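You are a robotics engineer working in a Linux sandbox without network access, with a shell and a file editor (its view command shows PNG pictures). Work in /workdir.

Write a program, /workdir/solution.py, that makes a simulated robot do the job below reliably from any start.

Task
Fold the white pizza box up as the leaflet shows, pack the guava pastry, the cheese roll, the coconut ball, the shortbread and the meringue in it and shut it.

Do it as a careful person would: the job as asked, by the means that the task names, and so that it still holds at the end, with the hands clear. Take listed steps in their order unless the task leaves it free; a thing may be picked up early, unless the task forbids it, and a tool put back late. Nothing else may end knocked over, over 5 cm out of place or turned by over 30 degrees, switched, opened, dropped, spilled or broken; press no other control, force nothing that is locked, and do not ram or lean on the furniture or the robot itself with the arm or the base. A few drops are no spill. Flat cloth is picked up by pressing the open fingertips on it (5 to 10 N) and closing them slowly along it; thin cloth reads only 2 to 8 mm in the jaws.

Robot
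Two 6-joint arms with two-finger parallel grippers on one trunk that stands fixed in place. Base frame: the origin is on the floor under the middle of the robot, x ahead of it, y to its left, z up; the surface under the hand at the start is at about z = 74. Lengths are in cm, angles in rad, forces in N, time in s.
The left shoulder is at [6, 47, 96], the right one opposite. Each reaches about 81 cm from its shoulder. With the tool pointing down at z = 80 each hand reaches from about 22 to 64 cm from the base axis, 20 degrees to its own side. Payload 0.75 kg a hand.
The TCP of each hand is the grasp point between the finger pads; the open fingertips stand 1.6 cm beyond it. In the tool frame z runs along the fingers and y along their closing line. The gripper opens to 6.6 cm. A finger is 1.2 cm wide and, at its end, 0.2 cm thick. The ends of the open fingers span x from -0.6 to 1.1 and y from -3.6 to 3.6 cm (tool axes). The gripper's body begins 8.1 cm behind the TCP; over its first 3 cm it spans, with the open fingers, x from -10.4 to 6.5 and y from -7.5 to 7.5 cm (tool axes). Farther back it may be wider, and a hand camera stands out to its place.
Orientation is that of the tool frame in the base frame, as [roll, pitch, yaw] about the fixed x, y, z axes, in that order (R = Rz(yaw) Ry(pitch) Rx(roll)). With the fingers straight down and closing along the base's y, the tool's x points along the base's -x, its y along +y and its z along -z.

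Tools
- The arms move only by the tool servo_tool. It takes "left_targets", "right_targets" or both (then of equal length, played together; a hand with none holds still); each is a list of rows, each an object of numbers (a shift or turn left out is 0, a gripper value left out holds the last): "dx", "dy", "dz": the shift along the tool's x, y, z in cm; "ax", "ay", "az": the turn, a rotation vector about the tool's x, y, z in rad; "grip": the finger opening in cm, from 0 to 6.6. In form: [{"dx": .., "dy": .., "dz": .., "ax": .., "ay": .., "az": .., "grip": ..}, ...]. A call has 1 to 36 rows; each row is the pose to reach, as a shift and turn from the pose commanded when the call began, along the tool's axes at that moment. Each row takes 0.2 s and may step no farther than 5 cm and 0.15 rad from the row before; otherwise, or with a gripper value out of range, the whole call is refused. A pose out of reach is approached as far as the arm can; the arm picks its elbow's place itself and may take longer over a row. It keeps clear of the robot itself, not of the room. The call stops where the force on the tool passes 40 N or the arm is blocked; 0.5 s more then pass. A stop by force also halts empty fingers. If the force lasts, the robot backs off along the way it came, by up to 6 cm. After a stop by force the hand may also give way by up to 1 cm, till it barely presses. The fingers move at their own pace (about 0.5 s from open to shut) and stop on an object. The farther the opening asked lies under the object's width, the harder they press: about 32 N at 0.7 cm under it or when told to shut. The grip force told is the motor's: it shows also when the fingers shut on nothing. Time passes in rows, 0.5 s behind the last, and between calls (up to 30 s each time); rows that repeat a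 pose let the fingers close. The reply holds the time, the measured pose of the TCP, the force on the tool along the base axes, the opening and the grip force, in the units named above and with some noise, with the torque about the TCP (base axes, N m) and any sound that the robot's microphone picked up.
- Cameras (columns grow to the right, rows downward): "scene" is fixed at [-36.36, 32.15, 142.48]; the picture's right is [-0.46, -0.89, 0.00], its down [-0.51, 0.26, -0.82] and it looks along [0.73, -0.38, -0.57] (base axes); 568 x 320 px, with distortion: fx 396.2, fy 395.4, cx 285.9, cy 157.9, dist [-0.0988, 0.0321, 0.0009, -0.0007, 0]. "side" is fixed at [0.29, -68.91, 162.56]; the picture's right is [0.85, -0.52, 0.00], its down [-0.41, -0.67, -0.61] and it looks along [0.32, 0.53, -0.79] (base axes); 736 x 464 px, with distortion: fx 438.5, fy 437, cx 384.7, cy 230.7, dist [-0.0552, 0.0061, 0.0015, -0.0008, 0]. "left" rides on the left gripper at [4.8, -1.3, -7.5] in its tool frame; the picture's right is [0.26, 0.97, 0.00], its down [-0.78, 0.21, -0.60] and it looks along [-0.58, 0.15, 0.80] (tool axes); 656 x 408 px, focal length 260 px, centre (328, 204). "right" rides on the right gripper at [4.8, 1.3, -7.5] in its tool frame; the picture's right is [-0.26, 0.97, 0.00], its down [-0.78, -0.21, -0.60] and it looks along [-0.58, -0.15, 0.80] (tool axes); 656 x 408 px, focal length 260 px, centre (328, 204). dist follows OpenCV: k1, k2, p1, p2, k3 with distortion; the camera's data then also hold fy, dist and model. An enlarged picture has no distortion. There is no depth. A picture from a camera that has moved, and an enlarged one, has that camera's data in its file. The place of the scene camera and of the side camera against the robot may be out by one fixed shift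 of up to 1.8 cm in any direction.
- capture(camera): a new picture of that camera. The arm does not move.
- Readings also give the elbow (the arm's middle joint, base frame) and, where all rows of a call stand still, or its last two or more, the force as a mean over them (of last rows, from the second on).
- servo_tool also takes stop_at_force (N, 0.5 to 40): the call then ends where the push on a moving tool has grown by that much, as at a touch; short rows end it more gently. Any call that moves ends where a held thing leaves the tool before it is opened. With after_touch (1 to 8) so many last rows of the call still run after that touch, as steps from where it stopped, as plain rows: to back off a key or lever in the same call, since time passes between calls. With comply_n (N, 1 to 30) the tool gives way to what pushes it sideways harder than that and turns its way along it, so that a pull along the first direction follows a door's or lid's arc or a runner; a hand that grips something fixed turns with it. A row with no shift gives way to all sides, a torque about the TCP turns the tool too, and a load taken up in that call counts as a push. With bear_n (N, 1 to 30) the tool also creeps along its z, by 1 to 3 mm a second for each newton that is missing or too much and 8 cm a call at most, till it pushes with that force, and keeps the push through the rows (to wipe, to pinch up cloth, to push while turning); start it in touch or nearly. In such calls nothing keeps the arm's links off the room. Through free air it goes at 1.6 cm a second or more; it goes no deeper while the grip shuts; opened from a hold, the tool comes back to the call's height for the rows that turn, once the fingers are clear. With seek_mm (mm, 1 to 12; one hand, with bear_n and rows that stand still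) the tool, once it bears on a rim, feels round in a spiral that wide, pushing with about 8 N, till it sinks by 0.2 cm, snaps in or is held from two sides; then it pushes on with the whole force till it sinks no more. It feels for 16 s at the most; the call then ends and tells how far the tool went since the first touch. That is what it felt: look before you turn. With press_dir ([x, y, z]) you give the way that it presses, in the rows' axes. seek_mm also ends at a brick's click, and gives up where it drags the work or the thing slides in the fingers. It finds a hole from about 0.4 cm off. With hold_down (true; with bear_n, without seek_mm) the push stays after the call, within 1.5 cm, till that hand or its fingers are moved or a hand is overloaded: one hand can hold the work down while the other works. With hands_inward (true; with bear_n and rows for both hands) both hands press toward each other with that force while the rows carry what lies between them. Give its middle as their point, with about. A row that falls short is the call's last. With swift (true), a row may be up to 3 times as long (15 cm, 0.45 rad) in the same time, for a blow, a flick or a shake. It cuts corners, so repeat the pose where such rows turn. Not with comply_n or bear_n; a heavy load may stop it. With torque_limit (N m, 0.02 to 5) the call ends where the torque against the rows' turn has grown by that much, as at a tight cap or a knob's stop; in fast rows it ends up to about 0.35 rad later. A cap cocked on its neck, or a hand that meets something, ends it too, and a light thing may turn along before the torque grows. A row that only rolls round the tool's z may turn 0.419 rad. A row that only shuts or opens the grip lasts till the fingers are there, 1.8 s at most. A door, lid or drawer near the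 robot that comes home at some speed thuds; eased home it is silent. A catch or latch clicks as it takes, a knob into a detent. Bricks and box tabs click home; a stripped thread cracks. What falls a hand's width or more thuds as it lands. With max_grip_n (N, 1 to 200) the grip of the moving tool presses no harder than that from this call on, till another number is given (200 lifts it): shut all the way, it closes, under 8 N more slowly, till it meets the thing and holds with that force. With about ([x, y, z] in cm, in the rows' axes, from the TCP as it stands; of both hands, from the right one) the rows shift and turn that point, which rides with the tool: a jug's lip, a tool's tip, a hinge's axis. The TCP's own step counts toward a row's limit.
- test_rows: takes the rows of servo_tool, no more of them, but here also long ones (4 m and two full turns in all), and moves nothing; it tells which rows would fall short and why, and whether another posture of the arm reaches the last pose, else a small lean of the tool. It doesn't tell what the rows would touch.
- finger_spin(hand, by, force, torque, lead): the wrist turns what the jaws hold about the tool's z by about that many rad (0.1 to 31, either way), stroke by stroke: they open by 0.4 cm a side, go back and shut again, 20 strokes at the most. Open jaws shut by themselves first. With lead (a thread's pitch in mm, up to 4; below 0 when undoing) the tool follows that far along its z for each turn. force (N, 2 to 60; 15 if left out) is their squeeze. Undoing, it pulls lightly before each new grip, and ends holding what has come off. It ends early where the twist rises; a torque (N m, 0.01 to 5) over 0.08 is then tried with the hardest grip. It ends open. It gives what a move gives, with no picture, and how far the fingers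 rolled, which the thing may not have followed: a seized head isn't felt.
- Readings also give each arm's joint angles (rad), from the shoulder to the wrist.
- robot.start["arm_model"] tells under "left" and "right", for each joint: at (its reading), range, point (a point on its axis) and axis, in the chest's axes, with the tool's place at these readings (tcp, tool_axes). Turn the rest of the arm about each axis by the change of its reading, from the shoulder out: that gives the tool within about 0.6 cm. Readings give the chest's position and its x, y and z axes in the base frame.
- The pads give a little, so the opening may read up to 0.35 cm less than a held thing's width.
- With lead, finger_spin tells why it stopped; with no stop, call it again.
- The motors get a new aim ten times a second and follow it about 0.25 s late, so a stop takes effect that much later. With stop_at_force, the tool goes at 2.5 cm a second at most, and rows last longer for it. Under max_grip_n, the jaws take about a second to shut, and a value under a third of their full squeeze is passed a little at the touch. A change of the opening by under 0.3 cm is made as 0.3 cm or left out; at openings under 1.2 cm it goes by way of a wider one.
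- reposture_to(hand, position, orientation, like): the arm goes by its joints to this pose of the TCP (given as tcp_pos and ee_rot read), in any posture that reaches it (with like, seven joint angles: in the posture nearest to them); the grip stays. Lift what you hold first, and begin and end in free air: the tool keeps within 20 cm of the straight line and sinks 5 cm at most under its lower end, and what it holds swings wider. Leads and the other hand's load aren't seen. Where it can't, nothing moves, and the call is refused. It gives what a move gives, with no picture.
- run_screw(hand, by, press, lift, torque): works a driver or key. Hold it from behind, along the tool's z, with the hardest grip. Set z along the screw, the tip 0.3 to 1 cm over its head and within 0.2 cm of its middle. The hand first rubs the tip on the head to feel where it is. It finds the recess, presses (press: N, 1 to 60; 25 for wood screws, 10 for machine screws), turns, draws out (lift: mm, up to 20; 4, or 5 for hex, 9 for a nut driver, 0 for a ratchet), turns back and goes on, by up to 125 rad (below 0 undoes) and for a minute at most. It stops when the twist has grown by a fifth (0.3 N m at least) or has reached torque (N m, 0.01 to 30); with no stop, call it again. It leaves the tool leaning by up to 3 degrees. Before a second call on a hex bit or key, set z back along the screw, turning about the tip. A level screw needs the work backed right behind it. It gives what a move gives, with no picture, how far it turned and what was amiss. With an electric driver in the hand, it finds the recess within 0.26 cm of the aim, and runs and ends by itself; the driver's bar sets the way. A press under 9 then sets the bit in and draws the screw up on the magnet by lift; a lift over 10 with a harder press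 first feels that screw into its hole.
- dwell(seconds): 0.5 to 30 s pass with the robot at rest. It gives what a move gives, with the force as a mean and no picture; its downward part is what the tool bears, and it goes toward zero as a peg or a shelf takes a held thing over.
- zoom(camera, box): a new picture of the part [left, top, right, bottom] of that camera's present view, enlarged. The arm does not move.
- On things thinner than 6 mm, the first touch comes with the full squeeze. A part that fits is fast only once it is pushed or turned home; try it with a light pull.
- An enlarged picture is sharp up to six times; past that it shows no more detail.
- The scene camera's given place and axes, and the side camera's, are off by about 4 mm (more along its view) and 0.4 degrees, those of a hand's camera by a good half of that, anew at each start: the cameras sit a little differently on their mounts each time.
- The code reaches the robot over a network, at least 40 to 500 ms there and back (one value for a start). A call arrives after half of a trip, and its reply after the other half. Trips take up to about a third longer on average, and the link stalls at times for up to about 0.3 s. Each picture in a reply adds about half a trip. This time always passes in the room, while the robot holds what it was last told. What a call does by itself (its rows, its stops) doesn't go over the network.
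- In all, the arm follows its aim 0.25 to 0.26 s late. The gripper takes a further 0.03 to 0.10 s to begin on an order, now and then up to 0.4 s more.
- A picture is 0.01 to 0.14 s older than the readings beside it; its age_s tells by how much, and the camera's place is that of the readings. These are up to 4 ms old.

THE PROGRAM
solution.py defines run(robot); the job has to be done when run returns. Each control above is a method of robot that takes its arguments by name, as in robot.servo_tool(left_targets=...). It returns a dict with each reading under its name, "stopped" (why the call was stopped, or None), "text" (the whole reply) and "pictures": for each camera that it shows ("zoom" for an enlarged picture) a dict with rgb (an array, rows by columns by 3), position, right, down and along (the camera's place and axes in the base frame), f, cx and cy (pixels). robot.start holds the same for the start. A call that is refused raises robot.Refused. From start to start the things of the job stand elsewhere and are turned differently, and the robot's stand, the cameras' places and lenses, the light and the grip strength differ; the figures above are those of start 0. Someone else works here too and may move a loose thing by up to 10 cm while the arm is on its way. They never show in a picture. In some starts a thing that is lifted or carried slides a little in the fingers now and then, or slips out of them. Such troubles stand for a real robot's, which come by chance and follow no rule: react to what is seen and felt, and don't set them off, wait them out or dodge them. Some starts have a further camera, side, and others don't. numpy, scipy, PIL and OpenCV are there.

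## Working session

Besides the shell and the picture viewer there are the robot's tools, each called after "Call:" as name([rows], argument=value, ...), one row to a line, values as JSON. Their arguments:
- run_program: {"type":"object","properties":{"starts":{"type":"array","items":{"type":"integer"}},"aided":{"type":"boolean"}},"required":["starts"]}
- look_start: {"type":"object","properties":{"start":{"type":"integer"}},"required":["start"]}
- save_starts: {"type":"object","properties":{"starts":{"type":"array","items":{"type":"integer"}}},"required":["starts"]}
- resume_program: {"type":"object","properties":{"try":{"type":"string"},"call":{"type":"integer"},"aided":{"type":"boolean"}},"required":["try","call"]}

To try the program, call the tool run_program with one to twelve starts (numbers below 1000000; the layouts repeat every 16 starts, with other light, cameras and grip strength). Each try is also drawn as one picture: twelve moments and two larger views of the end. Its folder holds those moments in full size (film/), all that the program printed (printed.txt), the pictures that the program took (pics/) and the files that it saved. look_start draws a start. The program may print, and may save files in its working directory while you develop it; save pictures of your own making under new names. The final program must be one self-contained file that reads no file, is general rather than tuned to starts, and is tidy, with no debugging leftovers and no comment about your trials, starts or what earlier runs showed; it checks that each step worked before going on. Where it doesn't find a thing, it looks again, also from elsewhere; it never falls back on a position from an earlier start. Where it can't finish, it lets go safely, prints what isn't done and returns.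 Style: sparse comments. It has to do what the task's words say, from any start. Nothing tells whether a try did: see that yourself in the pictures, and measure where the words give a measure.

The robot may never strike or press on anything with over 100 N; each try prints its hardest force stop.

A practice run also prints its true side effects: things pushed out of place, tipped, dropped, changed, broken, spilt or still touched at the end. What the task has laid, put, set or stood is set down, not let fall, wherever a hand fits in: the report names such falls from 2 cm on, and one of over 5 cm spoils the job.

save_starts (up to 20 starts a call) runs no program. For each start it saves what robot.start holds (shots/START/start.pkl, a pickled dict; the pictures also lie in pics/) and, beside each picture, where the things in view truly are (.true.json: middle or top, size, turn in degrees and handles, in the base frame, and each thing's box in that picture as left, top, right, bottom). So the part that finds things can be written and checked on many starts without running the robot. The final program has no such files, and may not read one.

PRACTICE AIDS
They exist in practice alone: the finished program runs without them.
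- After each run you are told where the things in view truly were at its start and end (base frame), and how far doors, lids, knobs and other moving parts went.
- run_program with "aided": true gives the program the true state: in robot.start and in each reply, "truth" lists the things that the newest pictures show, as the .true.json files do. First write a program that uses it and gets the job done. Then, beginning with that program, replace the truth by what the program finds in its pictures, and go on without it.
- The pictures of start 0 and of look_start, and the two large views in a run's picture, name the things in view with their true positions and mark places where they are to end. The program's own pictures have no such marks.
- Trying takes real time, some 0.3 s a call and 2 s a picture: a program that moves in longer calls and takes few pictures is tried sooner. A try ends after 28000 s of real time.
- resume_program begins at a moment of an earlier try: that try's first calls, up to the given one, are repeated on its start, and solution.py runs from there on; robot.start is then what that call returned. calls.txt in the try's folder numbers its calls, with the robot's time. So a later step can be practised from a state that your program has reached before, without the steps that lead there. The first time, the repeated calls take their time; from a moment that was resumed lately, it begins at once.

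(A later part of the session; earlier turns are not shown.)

```bash
cd /workdir; sed 's/ r ([^)]*) ([^)]*) e(/ e(/' runs/046*/log.txt | cut -c1-220
```

```text
begin 12:04:34
   NO r #264 n102 s0.38 u0 at(35.2 -20.1 0.4) off(0.0 0.1 -0.6) 
   ok r #264 n172 s0.87 u1 at(35.2 -20.8 0.4) off(0.0 -0.6 -0.6) 
   ok r #266 n126 s0.98 u0 at(35.2 -20.9 0.5) off(-0.0 -0.7 -0.5) bear+=65
shifted   #269 t655 e(-0.2 0.1 -0.4) F(-1 0 -5) w6.56/0 box(41.0 -23.6 -3.0 0.1 0.0) side+=89 bear+=65 fear+=90 side-=89 top=82 inner=97 front=90
   ok r #270 n138 s0.98 u0 at(40.9 -24.4 -4.3) off(-0.1 -0.8 -1.3) bear+=65
   ok r #272 n385 s0.97 u4 at(40.9 -24.3 -4.2) off(-0.1 -0.7 -1.2) top=86!82 inner=56!97 bear+=65
close     #273 t664 e(-0.4 0.4 -0.1) F(-9 -0 20) w5.89/10 box(40.9 -23.6 -3.0 0.1 0.0) bear-=62 side-=89 top=82 front=90 inner=97
tilt      #274 t670 e(0.6 0.3 -0.7) F(-5 0 4) w3.19/0 box(40.9 -23.6 -3.0 0.0 0.0) bear-=62 side-=89 top=82 front=90 inner=97
up        #275 t673 e(0.1 0.2 0.2) F(0 -2 -4) w6.59/0 box(41.0 -23.6 -3.0 0.1 0.0) side-=89 bear-=62 top=82 front=90 inner=97
   ok r #277 n378 s0.97 u2 at(40.9 -24.3 -4.2) off(-0.1 -0.7 -1.2) top=87!82 inner=54!97 fear+=90 bear+=65 fear-=90 wing-=3
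close     #278 t679 e(-0.4 0.2 -0.1) F(-8 -1 26) w5.83/9 box(41.0 -23.6 -3.0 0.1 0.0) fear-=90 bear-=62 side-=89 top=82 front=90
tilt      #279 t684 e(0.4 0.1 -0.7) F(-8 2 7) w3.08/0 box(41.0 -23.6 -3.0 0.1 0.0) bear-=62 fear-=90 side-=89 top=82 front=90
up        #280 t688 e(0.0 -0.1 0.1) F(-0 -1 -5) w6.59/0 box(41.0 -23.6 -3.0 0.1 0.0) fear-=90 bear-=62 side-=89 top=82 front=90 inner=97
   ok r #282 n382 s0.96 u2 at(40.9 -24.4 -4.4) off(-0.1 -0.8 -1.4) top=88!82 inner=53!97 fear+=90 bear+=65 fear-=90 wing-=9!0
close     #283 t694 e(-0.4 0.2 -0.0) F(-10 -2 21) w5.99/9 box(41.0 -23.7 -3.0 0.1 0.0) fear-=90 bear-=62 side-=89 top=82 front=90
tilt      #284 t699 e(0.3 -0.0 -0.7) F(-7 -0 5) w3.16/0 box(40.9 -23.7 -4.0 0.1 0.0) fear-=90 bear-=62 side-=89 top=82 front=90
up        #285 t703 e(-0.1 0.0 -0.0) F(1 -0 -4) w6.56/0 box(40.9 -23.7 -4.0 0.1 0.0) fear-=90 side-=89 top=82 bear-=62 front=90 inner=97
   ok r #287 n396 s0.97 u2 at(40.9 -24.4 -4.6) off(-0.0 -0.7 -0.6) top=89!82 inner=52!97 fear+=90 bear+=65 fear-=90 wing-=4!1
close     #288 t709 e(-0.5 0.4 -0.0) F(-13 -1 28) w5.64/4 box(40.9 -23.7 -4.0 0.1 0.0) fear-=90 bear-=62 side-=89 top=82 front=90
tilt      #289 t714 e(0.0 0.2 -0.2) F(-10 1 8) w4.19/1 box(41.4 -23.6 -3.0 0.1 0.0) wing-=51 fear-=90 bear-=62 side-=89 top=82 front=90
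up        #290 t718 e(0.1 -0.0 0.0) F(0 0 -4) w6.56/0 box(41.4 -23.6 -3.0 0.1 0.0) wing-=30 fear-=90 side-=89 bear-=62 top=82 front=90 inner=97
   ok r #292 n396 s0.97 u1 at(41.4 -24.4 -3.6) off(-0.0 -0.8 -0.6) top=90!82 inner=51!97 fear+=90 bear+=65 fear-=90 wing-=30
sweep 2.7 133 #293 t728 e(-0.1 0.1 -0.2) F(-8 2 19) w1.92/0 box(41.4 -23.6 -3.0 0.1 0.0) wing-=136 bear-=62 side-=89 top=82 front=90 inner=97
up        #294 t732 e(-0.1 -0.0 -0.1) F(-1 1 -5) w6.59/0 box(41.7 -23.6 -3.0 0.1 0.0) wing-=70 side-=89 bear-=62 top=82 front=90 inner=97
   ok r #296 n412 s0.98 u0 at(41.7 -24.4 -3.6) off(0.0 -0.8 -0.6) top=90!82 inner=51!97 fear+=90 bear+=65 fear-=90 wing-=69
flatten 4.7 #297 t739 e(-0.2 0.1 -0.2) F(-5 1 17) w1.38/0 box(41.7 -23.7 -3.0 0.1 0.0) wing-=164 bear-=62 side-=89 top=82 front=90
up        #298 t743 e(-0.1 0.0 -0.0) F(-0 1 -4) w6.59/0 box(41.7 -23.7 -3.0 0.1 0.0) wing-=83 side-=89 bear-=62 top=82 front=90 inner=97
   ok r #300 n423 s0.97 u1 at(41.7 -24.4 -3.6) off(-0.0 -0.7 -0.6) top=91!82 inner=50!97 fear+=90 bear+=65 fear-=90 wing-=81
   ok r #302 n296 s0.98 u2 at(41.7 -24.5 -3.6) off(0.0 -0.8 -0.6) top=90!82 inner=49!97 side+=89 fear+=90 bear+=64 fear-=90
close     #303 t752 e(0.0 0.1 -0.2) F(4 1 13) w6.18/10 box(41.6 -23.7 -2.0 0.1 0.0) bear+=65 side-=89 top=82 front=90 inner=97
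tilt      #304 t756 e(-0.1 0.1 -0.3) F(10 -1 21) w5.83/10 box(41.5 -23.7 -2.0 0.1 0.0) wing+=37 bear+=65 side-=89 top=82 front=90 inner=97
up        #305 t759 e(-0.1 -0.1 -0.5) F(-0 1 -4) w6.59/0 box(41.4 -23.7 -3.0 0.1 0.0) wing+=14 side-=89 bear+=65 top=82 front=90 inner=97
   ok r #307 n279 s0.98 u3 at(41.5 -24.3 -3.8) off(0.1 -0.6 -0.8) top=90!82 inner=49!97 fear+=89 wing+=9!14 fear-=90
close     #308 t764 e(0.1 0.1 -0.2) F(10 -1 11) w6.16/5 box(41.4 -23.6 -3.0 0.1 0.0) wing+=15 bear+=65 side-=89 top=82 front=90 inner=97
tilt      #309 t771 e(-0.3 0.3 -0.6) F(10 -1 17) w4.21/5 box(41.1 -23.4 -4.0 0.1 0.0) wing+=77 bear+=65 side-=89 top=82 front=90 inner=97
up        #310 t777 e(-0.2 0.1 -0.4) F(-0 1 -5) w6.59/0 box(40.8 -23.1 -5.0 0.1 0.0) wing+=38 side-=89 top=82 bear+=65 inner=97 front=90
   ok r #312 n165 s0.88 u5 at(40.8 -23.9 -5.5) off(-0.0 -0.8 -0.5) top=89!82 inner=49!97 lid=-2 side+=91 fear+=89 wing+=39 fear-=90
sweep 3.1 133 #314 t791 e(-0.4 0.2 -0.4) F(3 -2 21) w2.21/0 box(40.7 -23.1 -5.0 0.1 0.0) wing+=135 bear+=65 side-=89 top=82 wing-=83 inner=97
up        #315 t797 e(-0.1 -0.0 -0.2) F(-0 1 -4) w6.59/0 box(40.5 -23.0 -5.0 0.1 0.0) wing+=73 side-=89 bear+=65 top=82 inner=97 front=90
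   ok r #317 n138 s0.98 u1 at(40.5 -23.7 -6.1) off(0.0 -0.7 -1.1) top=89!82 inner=49!97 fear+=89 wing+=73 fear-=90 bear-=62
flatten 4.7 #318 t806 e(-0.2 0.2 -0.3) F(7 0 13) w1.54/0 box(40.5 -23.0 -5.0 0.1 0.0) wing+=162 bear+=65 side-=89 wing-=83 top=82 inner=97
up        #319 t812 e(0.1 -0.1 -0.1) F(0 1 -3) w6.59/0 box(40.3 -23.0 -5.0 0.1 0.0) wing+=83 side-=89 bear+=65 top=82 inner=97 front=90
   ok r #321 n168 s0.98 u3 at(40.4 -23.6 -6.1) off(0.1 -0.6 -1.1) top=89!82 inner=49!97 fear+=89 wing+=83 side-=89 fear-=90 bear-=62 wing-=81
   ok r #323 n68 s0.98 u2 at(40.3 -23.7 -6.0) off(0.0 -0.7 -1.0) top=89!82 inner=48!97 lid=-1 fear+=89 side-=89 fear-=90 bear-=62 wing-=81
close     #324 t823 e(-0.3 -0.1 -0.2) F(3 -7 14) w6.29/9 box(40.4 -23.1 -5.0 0.0 0.0) wing+=83 wing-=83 side-=89 top=82 inner=97 front=90
tilt      #325 t828 e(-0.2 0.6 -0.5) F(-4 -6 12) w4.37/4 box(40.8 -21.5 -6.0 0.0 0.0) flap=60 wing+=83 wing-=83 side-=89 top=82 inner=97 front=90
up        #326 t832 e(-0.1 0.0 0.1) F(0 -0 -4) w6.59/0 box(40.8 -20.4 -5.0 0.1 0.0) flap=31 side-=89 top=82 inner=97 front=90 wing+=83 wing-=83 bear-=62
   NO r #328 n82 s0.09 u1 at(40.2 -24.7 -6.0) off(-0.6 -4.3 -1.0) top=89!82 inner=48!97 flap=38!31 fear+=89 side-=89 fear-=90 bear-=62 wing-=81
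   ok r #328 n59 s0.98 u4 at(40.8 -21.1 -6.3) off(-0.0 -0.7 -1.3) top=89!82 inner=48!97 flap=31 fear+=89 side-=89 fear-=90 bear-=62 wing-=81
sweep 2.7 133 #329 t843 e(-0.1 0.3 -0.2) F(-6 -6 19) w1.78/0 box(40.8 -20.3 -5.0 0.0 0.0) flap=141 wing+=83 wing-=83 side-=89 top=82 inner=97 front=90
up        #330 t848 e(-0.0 0.0 0.1) F(0 1 -4) w6.59/0 box(40.8 -19.8 -5.0 0.1 0.0) flap=72 side-=89 top=82 wing+=83 wing-=83 inner=97 front=90 bear-=62
   ok r #332 n93 s0.89 u0 at(40.8 -20.7 -6.4) off(0.0 -0.9 -1.4) front=89 top=89!82 inner=48!97 flap=75 fear+=89 side-=89 fear-=90 bear-=62 wing-=81
   ok r #334 n135 s0.84 u1 at(41.0 -20.8 -6.4) off(0.2 -1.0 -1.4) front=89 top=89!82 inner=48!97 side+=91 fear+=89 bear+=66 wing+=86 side-=89 fear-=90 bear-=62 wing-=81
ear       #335 t859 e(0.3 -0.7 -0.1) F(1 -1 9) w2.92/0 box(41.0 -20.6 -5.0 0.0 0.0) bear+=154 side+=89 side-=89 bear-=62 inner=97 top=82 front=90 wing+=83
   NO r #337 n116 s0.48 u1 at(41.3 -21.4 -6.5) off(0.2 -1.0 -0.5) front=89 top=89!82 inner=48!97 side+=65!89 fear+=89 bear+=84 wing+=86!83 side-=89 fear-=90 bear-=62 wing-=81
   NO r #337 n115 s0.48 u1 at(41.3 -21.3 -6.5) off(0.2 -0.9 -0.5) front=89 top=89!82 inner=48!97 side+=65!89 fear+=89 bear+=84 wing+=86!83 side-=89 fear-=90 bear-=62 wing-=81
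   NO r #337 n61 s0.06 u1 at(58.9 -31.4 12.5) off(17.8 -11.0 18.5) front=89 top=89!82 inner=48!97 side+=69!89 fear+=88 bear+=84 wing+=86!83 side-=89 fear-=90 bear-=63 wing-=82
   ok r #339 n474 s0.96 u5 at(41.2 -21.4 -6.9) off(0.1 -1.0 -0.9) front=88 top=91!82 inner=49!97 flap=78 side+=89 fear+=89 bear+=86 wing+=84 side-=89 fear-=90 bear-=62 wing-=81
after     #339 t875 e(0.2 -0.3 0.4) F(5 4 2) w6.56/0 box(41.1 -20.4 -6.0 0.0 0.0) side-=89 top=82 inner=97 front=90 bear-=62 side+=89 bear+=84 wing-=83
   ok r #341 n193 s0.78 u4 at(41.5 -20.5 -7.8) off(0.4 -0.1 -1.8) top=91!82 inner=49!97 fear+=89 fear-=90 bear-=57!62 wing-=85
ear       #342 t886 e(-0.5 -0.4 -0.0) F(0 -0 17) w2.89/0 box(40.4 -21.1 -6.0 0.0 0.0) bear-=152 side-=90 bear+=84 inner=97 top=82 front=90 side+=89
   ok r #344 n181 s0.72 u2 at(41.1 -20.9 -7.8) off(0.4 -0.1 -1.8) top=91!82 inner=49!97 fear+=89 side-=68!90 fear-=90 bear-=82
after     #344 t892 e(0.1 0.0 -0.1) F(0 -0 -4) w6.56/0 box(40.7 -20.8 -6.0 0.0 0.0) bear-=82 side-=90 bear+=84 top=82 wing-=83 inner=97 front=90
   ok r #346 n131 s0.98 u1 at(40.8 -21.3 -6.7) off(0.1 -0.5 -0.7) front=93!90 top=90!82 inner=48!97 fear+=89 side-=68!90 fear-=90
shifted   #349 t910 e(-0.1 -0.2 -0.4) F(0 0 -4) w6.56/0 box(32.0 -11.9 1.0 0.0 0.0) side+=90 bear+=84 side-=90 top=83 fear+=90 inner=96 front=90 bear-=82
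   ok r #350 n133 s1.00 u0 at(32.2 -12.3 0.2) off(0.2 -0.4 -0.8) front=93!90 top=89!83 inner=47!96 fear+=89 bear+=86 side-=68!90 fear-=90
   ok r #352 n85 s0.85 u1 at(31.8 -12.7 0.4) off(-0.2 -0.8 -0.6) front=93!90 top=90!83 inner=47!96 flap=75 fear+=89 bear+=86 side-=68!90 fear-=90 bear-=82
anchor (90, 20, 90) #354 t927 l (-3.2 -0.8 0.4) (-3.2 -0.8 0.4) e(-0.2 0.2 -0.0) F(-3 8 27) w0.00/25 box(32.0 -12.0 1.0 0.0 0.0) side-=90 flap=72 inner=96 front=90 top=83 bear-=82 side+=90
pinched   #355 t930 e(0.0 0.1 -0.1) F(0 0 2) w0.19/33 box(32.0 -12.0 1.0 0.0 0.0) flap=89 side-=90 inner=96 front=90 top=83 bear-=82 wing+=83
lift (6, 16) #356 t933 e(0.1 -0.1 0.0) F(-0 -1 -6) w0.19/34 box(32.0 -12.0 1.0 0.0 0.0) flap=76 side-=90 inner=96 front=90 top=83 lid=10 bear-=82 back=11 wing+=83
lift (20, 25) #357 t936 e(0.1 -0.3 0.0) F(0 -2 -6) w0.19/33 box(32.0 -12.0 1.0 0.0 0.0) flap=61 side-=89 inner=96 front=90 top=83 lid=14 bear-=82 back=28 wing+=83
lift (42, 25) #358 t938 e(0.2 -0.4 0.0) F(-4 -6 -1) w0.19/33 box(32.0 -12.0 1.0 0.0 0.0) flap=44 side-=89 inner=96 front=90 top=83 bear-=86 back=50 lid=14 wing+=83
lift (70, 22) #359 t941 e(0.2 -0.4 0.1) F(-5 -7 -0) w0.19/33 box(32.0 -12.0 1.0 0.0 0.0) flap=24 side-=89 inner=96 front=90 top=83 back=77 bear-=88 lid=12 side+=90
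lift (92, 22) #360 t944 e(0.2 -0.3 0.1) F(-6 -10 -1) w0.19/33 box(32.0 -12.0 1.0 0.0 0.0) flap=3 side-=89 inner=96 back=90 front=90 top=83 bear-=90 lid=23 side+=90
eased     #361 t948 e(0.2 -0.0 0.0) F(6 4 0) w0.19/33 box(32.0 -12.0 1.0 0.0 0.0) flap=49 side-=89 inner=96 front=90 top=83 bear-=86 back=47 lid=9 wing+=83
raised    #363 t953 e(0.1 -0.2 0.1) F(1 0 -3) w6.59/0 box(32.0 -12.1 1.0 0.0 0.0) top=83 inner=96 front=90 side-=89 flap=45 side+=90 bear-=83 wing+=83 lid=6
   NO r #367 n236 s0.65 u1 at(32.5 -13.3 0.4) off(0.5 -1.2 -0.6) front=95!90 top=103!83 inner=47!96 back=44!33 lid=6 side+=92 fear+=89 bear+=80!85 side-=68!89 fear-=90 bear-=76!83
   ok r #367 n219 s0.82 u1 at(32.4 -12.7 0.7) off(0.4 -0.6 -0.3) front=92 top=92!83 inner=48!96 back=40!33 lid=10!6 fear+=89 bear+=74!85 side-=70!89 fear-=90 bear-=71!83
seen      #367 t958 e(0.4 0.2 -0.4) F(7 8 2) w6.59/0 box(32.0 -12.1 1.0 0.0 0.0) top=83 inner=96 front=90 side-=89 side+=90 bear-=83 back=33 bear+=85 lid=6
anchor (0, 48, 90) #371 t972 l (-5.1 9.5 5.0) (-5.1 9.5 5.0) e(-0.1 0.3 -0.2) F(-1 5 19) w0.00/25 box(32.0 -12.1 1.0 0.0 0.0) top=83 front=90 inner=96 side-=89 side+=90 bear-=83 back=32 bear+=85
behind    #372 t977 e(-0.1 0.3 0.3) F(1 -1 2) w0.00/25 box(32.0 -12.1 1.0 0.0 0.0) top=83 front=90 inner=96 flap=46 wing+=83 lid=4 side-=89 side+=90 wing-=83
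over      #373 t983 e(0.0 0.1 0.2) F(-6 -2 1) w0.00/26 box(32.1 -12.1 2.0 0.0 0.0) top=83 front=90 inner=96 side-=89 side+=90 bear+=85 wing+=83 back=33 lid=6
wings 42  #374 t985 e(0.0 0.1 0.3) F(-4 -4 0) w0.00/26 box(32.1 -12.1 2.0 0.0 0.0) top=83 front=90 inner=96 side-=89 side+=90 bear+=85 wing+=83 back=33 bear-=84
wings 52  #375 t987 e(0.1 0.1 0.3) F(-5 -4 0) w0.00/25 box(32.1 -12.2 2.0 0.0 0.0) top=83 front=90 inner=96 side+=90 side-=89 bear+=85 back=33 wing+=83 bear-=84
wings 63  #376 t988 e(0.2 0.2 0.3) F(-5 -4 1) w0.00/26 box(32.1 -12.2 2.0 0.0 0.0) top=83 front=90 inner=96 side+=90 side-=89 bear+=85 back=33 bear-=84 wing+=83
flap in   #377 t992 e(0.3 0.1 0.4) F(-6 -8 1) w3.75/0 box(32.1 -12.2 2.0 0.0 0.0) top=83 front=90 inner=96 side+=90 side-=89 bear+=85 bear-=84 back=33 wing+=83
lower 72  #378 t994 e(0.3 0.3 0.4) F(-7 -10 -0) w3.75/0 box(32.1 -12.2 2.0 0.0 0.0) top=83 front=90 inner=96 side+=90 side-=89 bear+=85 bear-=84 back=33
lower 78  #379 t995 e(0.4 0.2 0.4) F(-7 -12 1) w3.75/0 box(32.1 -12.2 2.0 0.0 0.0) top=83 front=90 inner=96 side+=90 side-=89 bear+=85 back=33 bear-=84
lower 83  #380 t996 e(1.2 -0.2 1.1) F(-7 -15 8) w3.75/0 box(32.1 -12.2 2.0 0.0 0.0) top=83 front=90 inner=96 side+=90 side-=89 bear+=85 back=33 bear-=84
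on top    #381 t999 e(0.3 0.0 -0.0) F(6 6 -2) w3.51/0 box(32.1 -12.2 2.0 0.0 0.0) top=83 front=90 inner=96 side+=90 side-=89 bear+=85 back=33 bear-=84
pressed   #382 t1002 e(-0.2 -0.6 -1.2) F(-4 -4 2) w3.51/0 box(32.1 -12.2 2.0 0.0 0.0) top=83 front=90 inner=96 side+=90 side-=89 bear+=85 back=33 bear-=84
eased     #383 t1004 e(0.3 0.1 -0.0) F(0 -1 -3) w3.51/0 box(32.1 -12.2 2.0 0.0 0.0) top=83 front=90 inner=96 side+=90 side-=89 bear+=85 back=33 bear-=84
shut      #385 t1009 e(0.2 0.1 0.1) F(1 1 -2) w6.59/0 box(32.1 -12.3 2.0 0.0 0.0) top=83 front=89 inner=96 side+=90 side-=89 bear+=84 back=32 bear-=83
end       #388 t1015 e(0.2 0.2 0.2) F(6 8 1) w6.59/0 box(32.1 -12.3 2.0 0.0 0.0) top=83 inner=96 front=89 side+=90 side-=89 bear+=84 bear-=83 back=32
end 12:13:38 544 cpu 37
```

View /workdir/runs/046_start3/film.png

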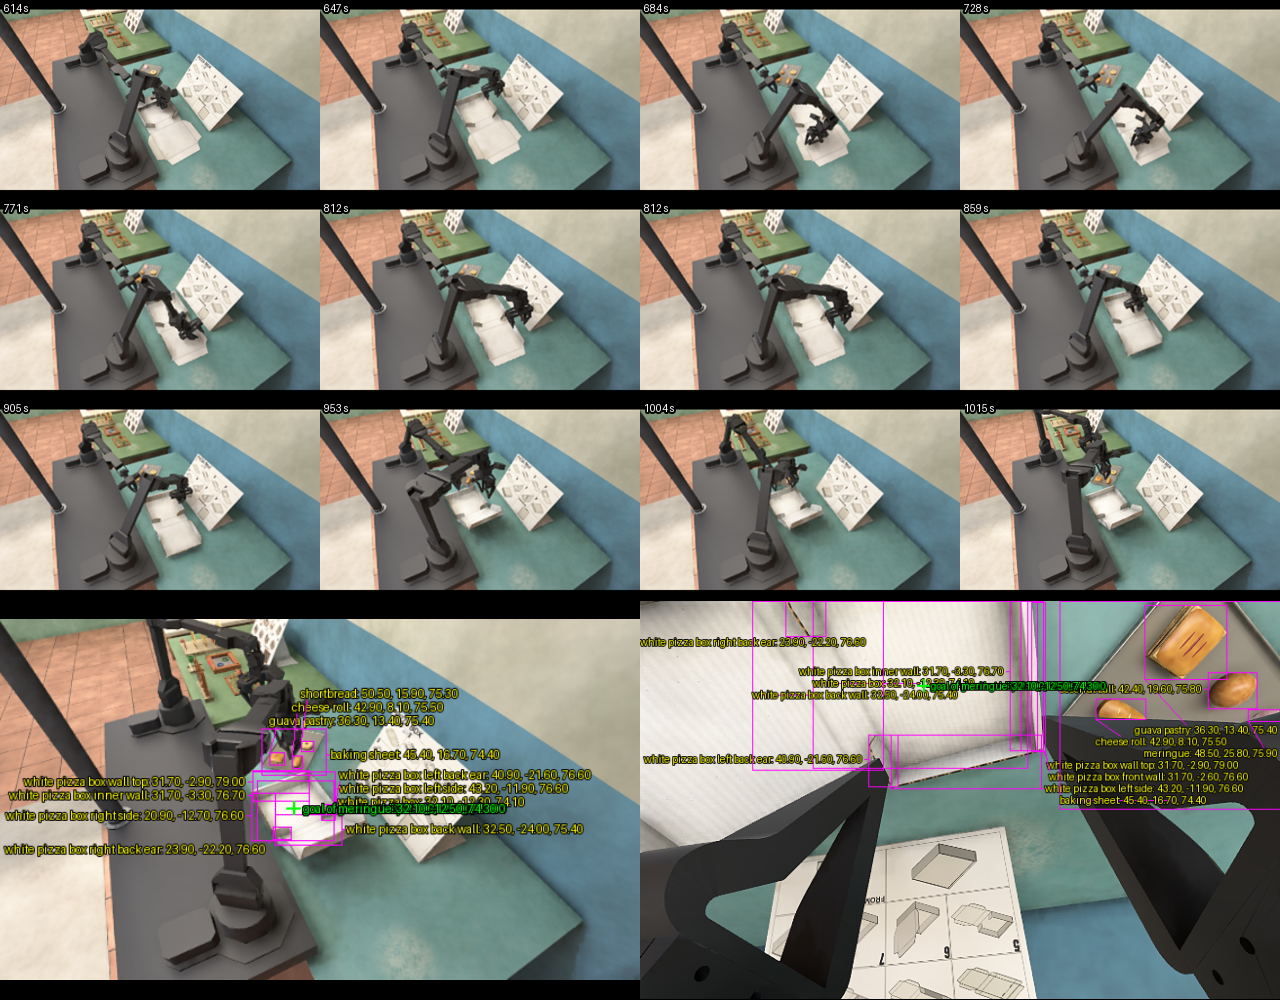

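```bash
cd /workdir; ls runs/046_start3/pics | tail -8; ls runs/046_start3/ck_3[67]*; tail -30 runs/046_start3/calls.txt | cut -c1-120
```

```text
405_right.json
405_right.png
407_right.json
407_right.png
423_right.json
423_right.png
445_right.json
445_right.png
runs/046_start3/ck_360.pkl
runs/046_start3/ck_361.pkl
runs/046_start3/ck_363.pkl
runs/046_start3/ck_367.pkl
runs/046_start3/ck_371.pkl
runs/046_start3/ck_372.pkl
runs/046_start3/ck_373.pkl
runs/046_start3/ck_374.pkl
runs/046_start3/ck_375.pkl
runs/046_start3/ck_376.pkl
runs/046_start3/ck_377.pkl
runs/046_start3/ck_378.pkl
runs/046_start3/ck_379.pkl
359 941.1 s servo_tool
360 943.9 s servo_tool
361 947.9 s servo_tool
362 950.3 s servo_tool
363 953.0 s servo_tool
364 955.4 s servo_tool
365 956.8 s servo_tool
366 958.1 s servo_tool
367 958.3 s capture
368 962.7 s servo_tool
369 963.7 s servo_tool
370 969.7 s servo_tool
371 972.3 s servo_tool
372 976.6 s servo_tool
373 983.1 s servo_tool
374 984.8 s servo_tool
375 986.6 s servo_tool
376 988.3 s servo_tool
377 991.7 s servo_tool
378 993.5 s servo_tool
379 995.0 s servo_tool
380 996.4 s servo_tool
381 999.3 s servo_tool
382 1001.7 s servo_tool
383 1004.3 s servo_tool
384 1006.5 s servo_tool
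385 1008.8 s servo_tool
386 1013.0 s servo_tool
387 1015.0 s servo_tool
388 1015.2 s capture
```

```bash
cd /workdir; ls; wc -l dev/*.py; cat solution.py
```

```text
all_scene.png
bak
dev
exp
lay.png
pics
runs
shots
solution.py
start0
v.png
    20 dev/an1.py
    38 dev/an2.py
    19 dev/an3.py
     9 dev/an4.py
   122 dev/arm.py
    29 dev/base0.py
   112 dev/dbg.py
    42 dev/fingerfit.py
    37 dev/fit0.py
   224 dev/fold.py
   269 dev/hands.py
    20 dev/lay.py
   129 dev/lid.py
   192 dev/model.py
   298 dev/rig.py
   105 dev/roll.py
    49 dev/scene.py
    16 dev/sheet.py
   143 dev/sim.py
    23 dev/tracing.py
    29 dev/util.py
  1925 total
import sys; sys.path[:0]=['/workdir/dev','/workdir/exp']
from tracing import *
from lid import *
def run(robot):
    g=restore(robot,'038_start3','262',traced(Shutter))
    def go():
        for n,a in dict(front=90,top=84,inner=96).items(): g.expect(n,a,1.5)
        for n in('side+','side-','fear+','fear-'): g.expect(n,89.5,1)
        g.x[BOX]=35.2,-20.2,0.02
        g.stand_over('right',lambda:g.lookout('front'),height=11)
        for n,e in(('wing-',83),('wing+',83),('flap',50)):
            try: g.crease(n,e)
            except (Unfinished,OutOfReach) as x: log('FAILED',n,x); g.let_go()
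        for n in('bear+','bear-'): g.press_ear(n); g.note('after')
        g.raise_lid()
        g.hop('right',g.box()@frame(upright(0),(0,6,27)),WIDE,27); g.see(); g.note('seen')
        g.shut_lid()
        g.park('left'); g.hop('right',g.box()@frame(upright(0),(0,2,22)),WIDE,22); g.shot('right'); g.note('end')
    guard(go)
```

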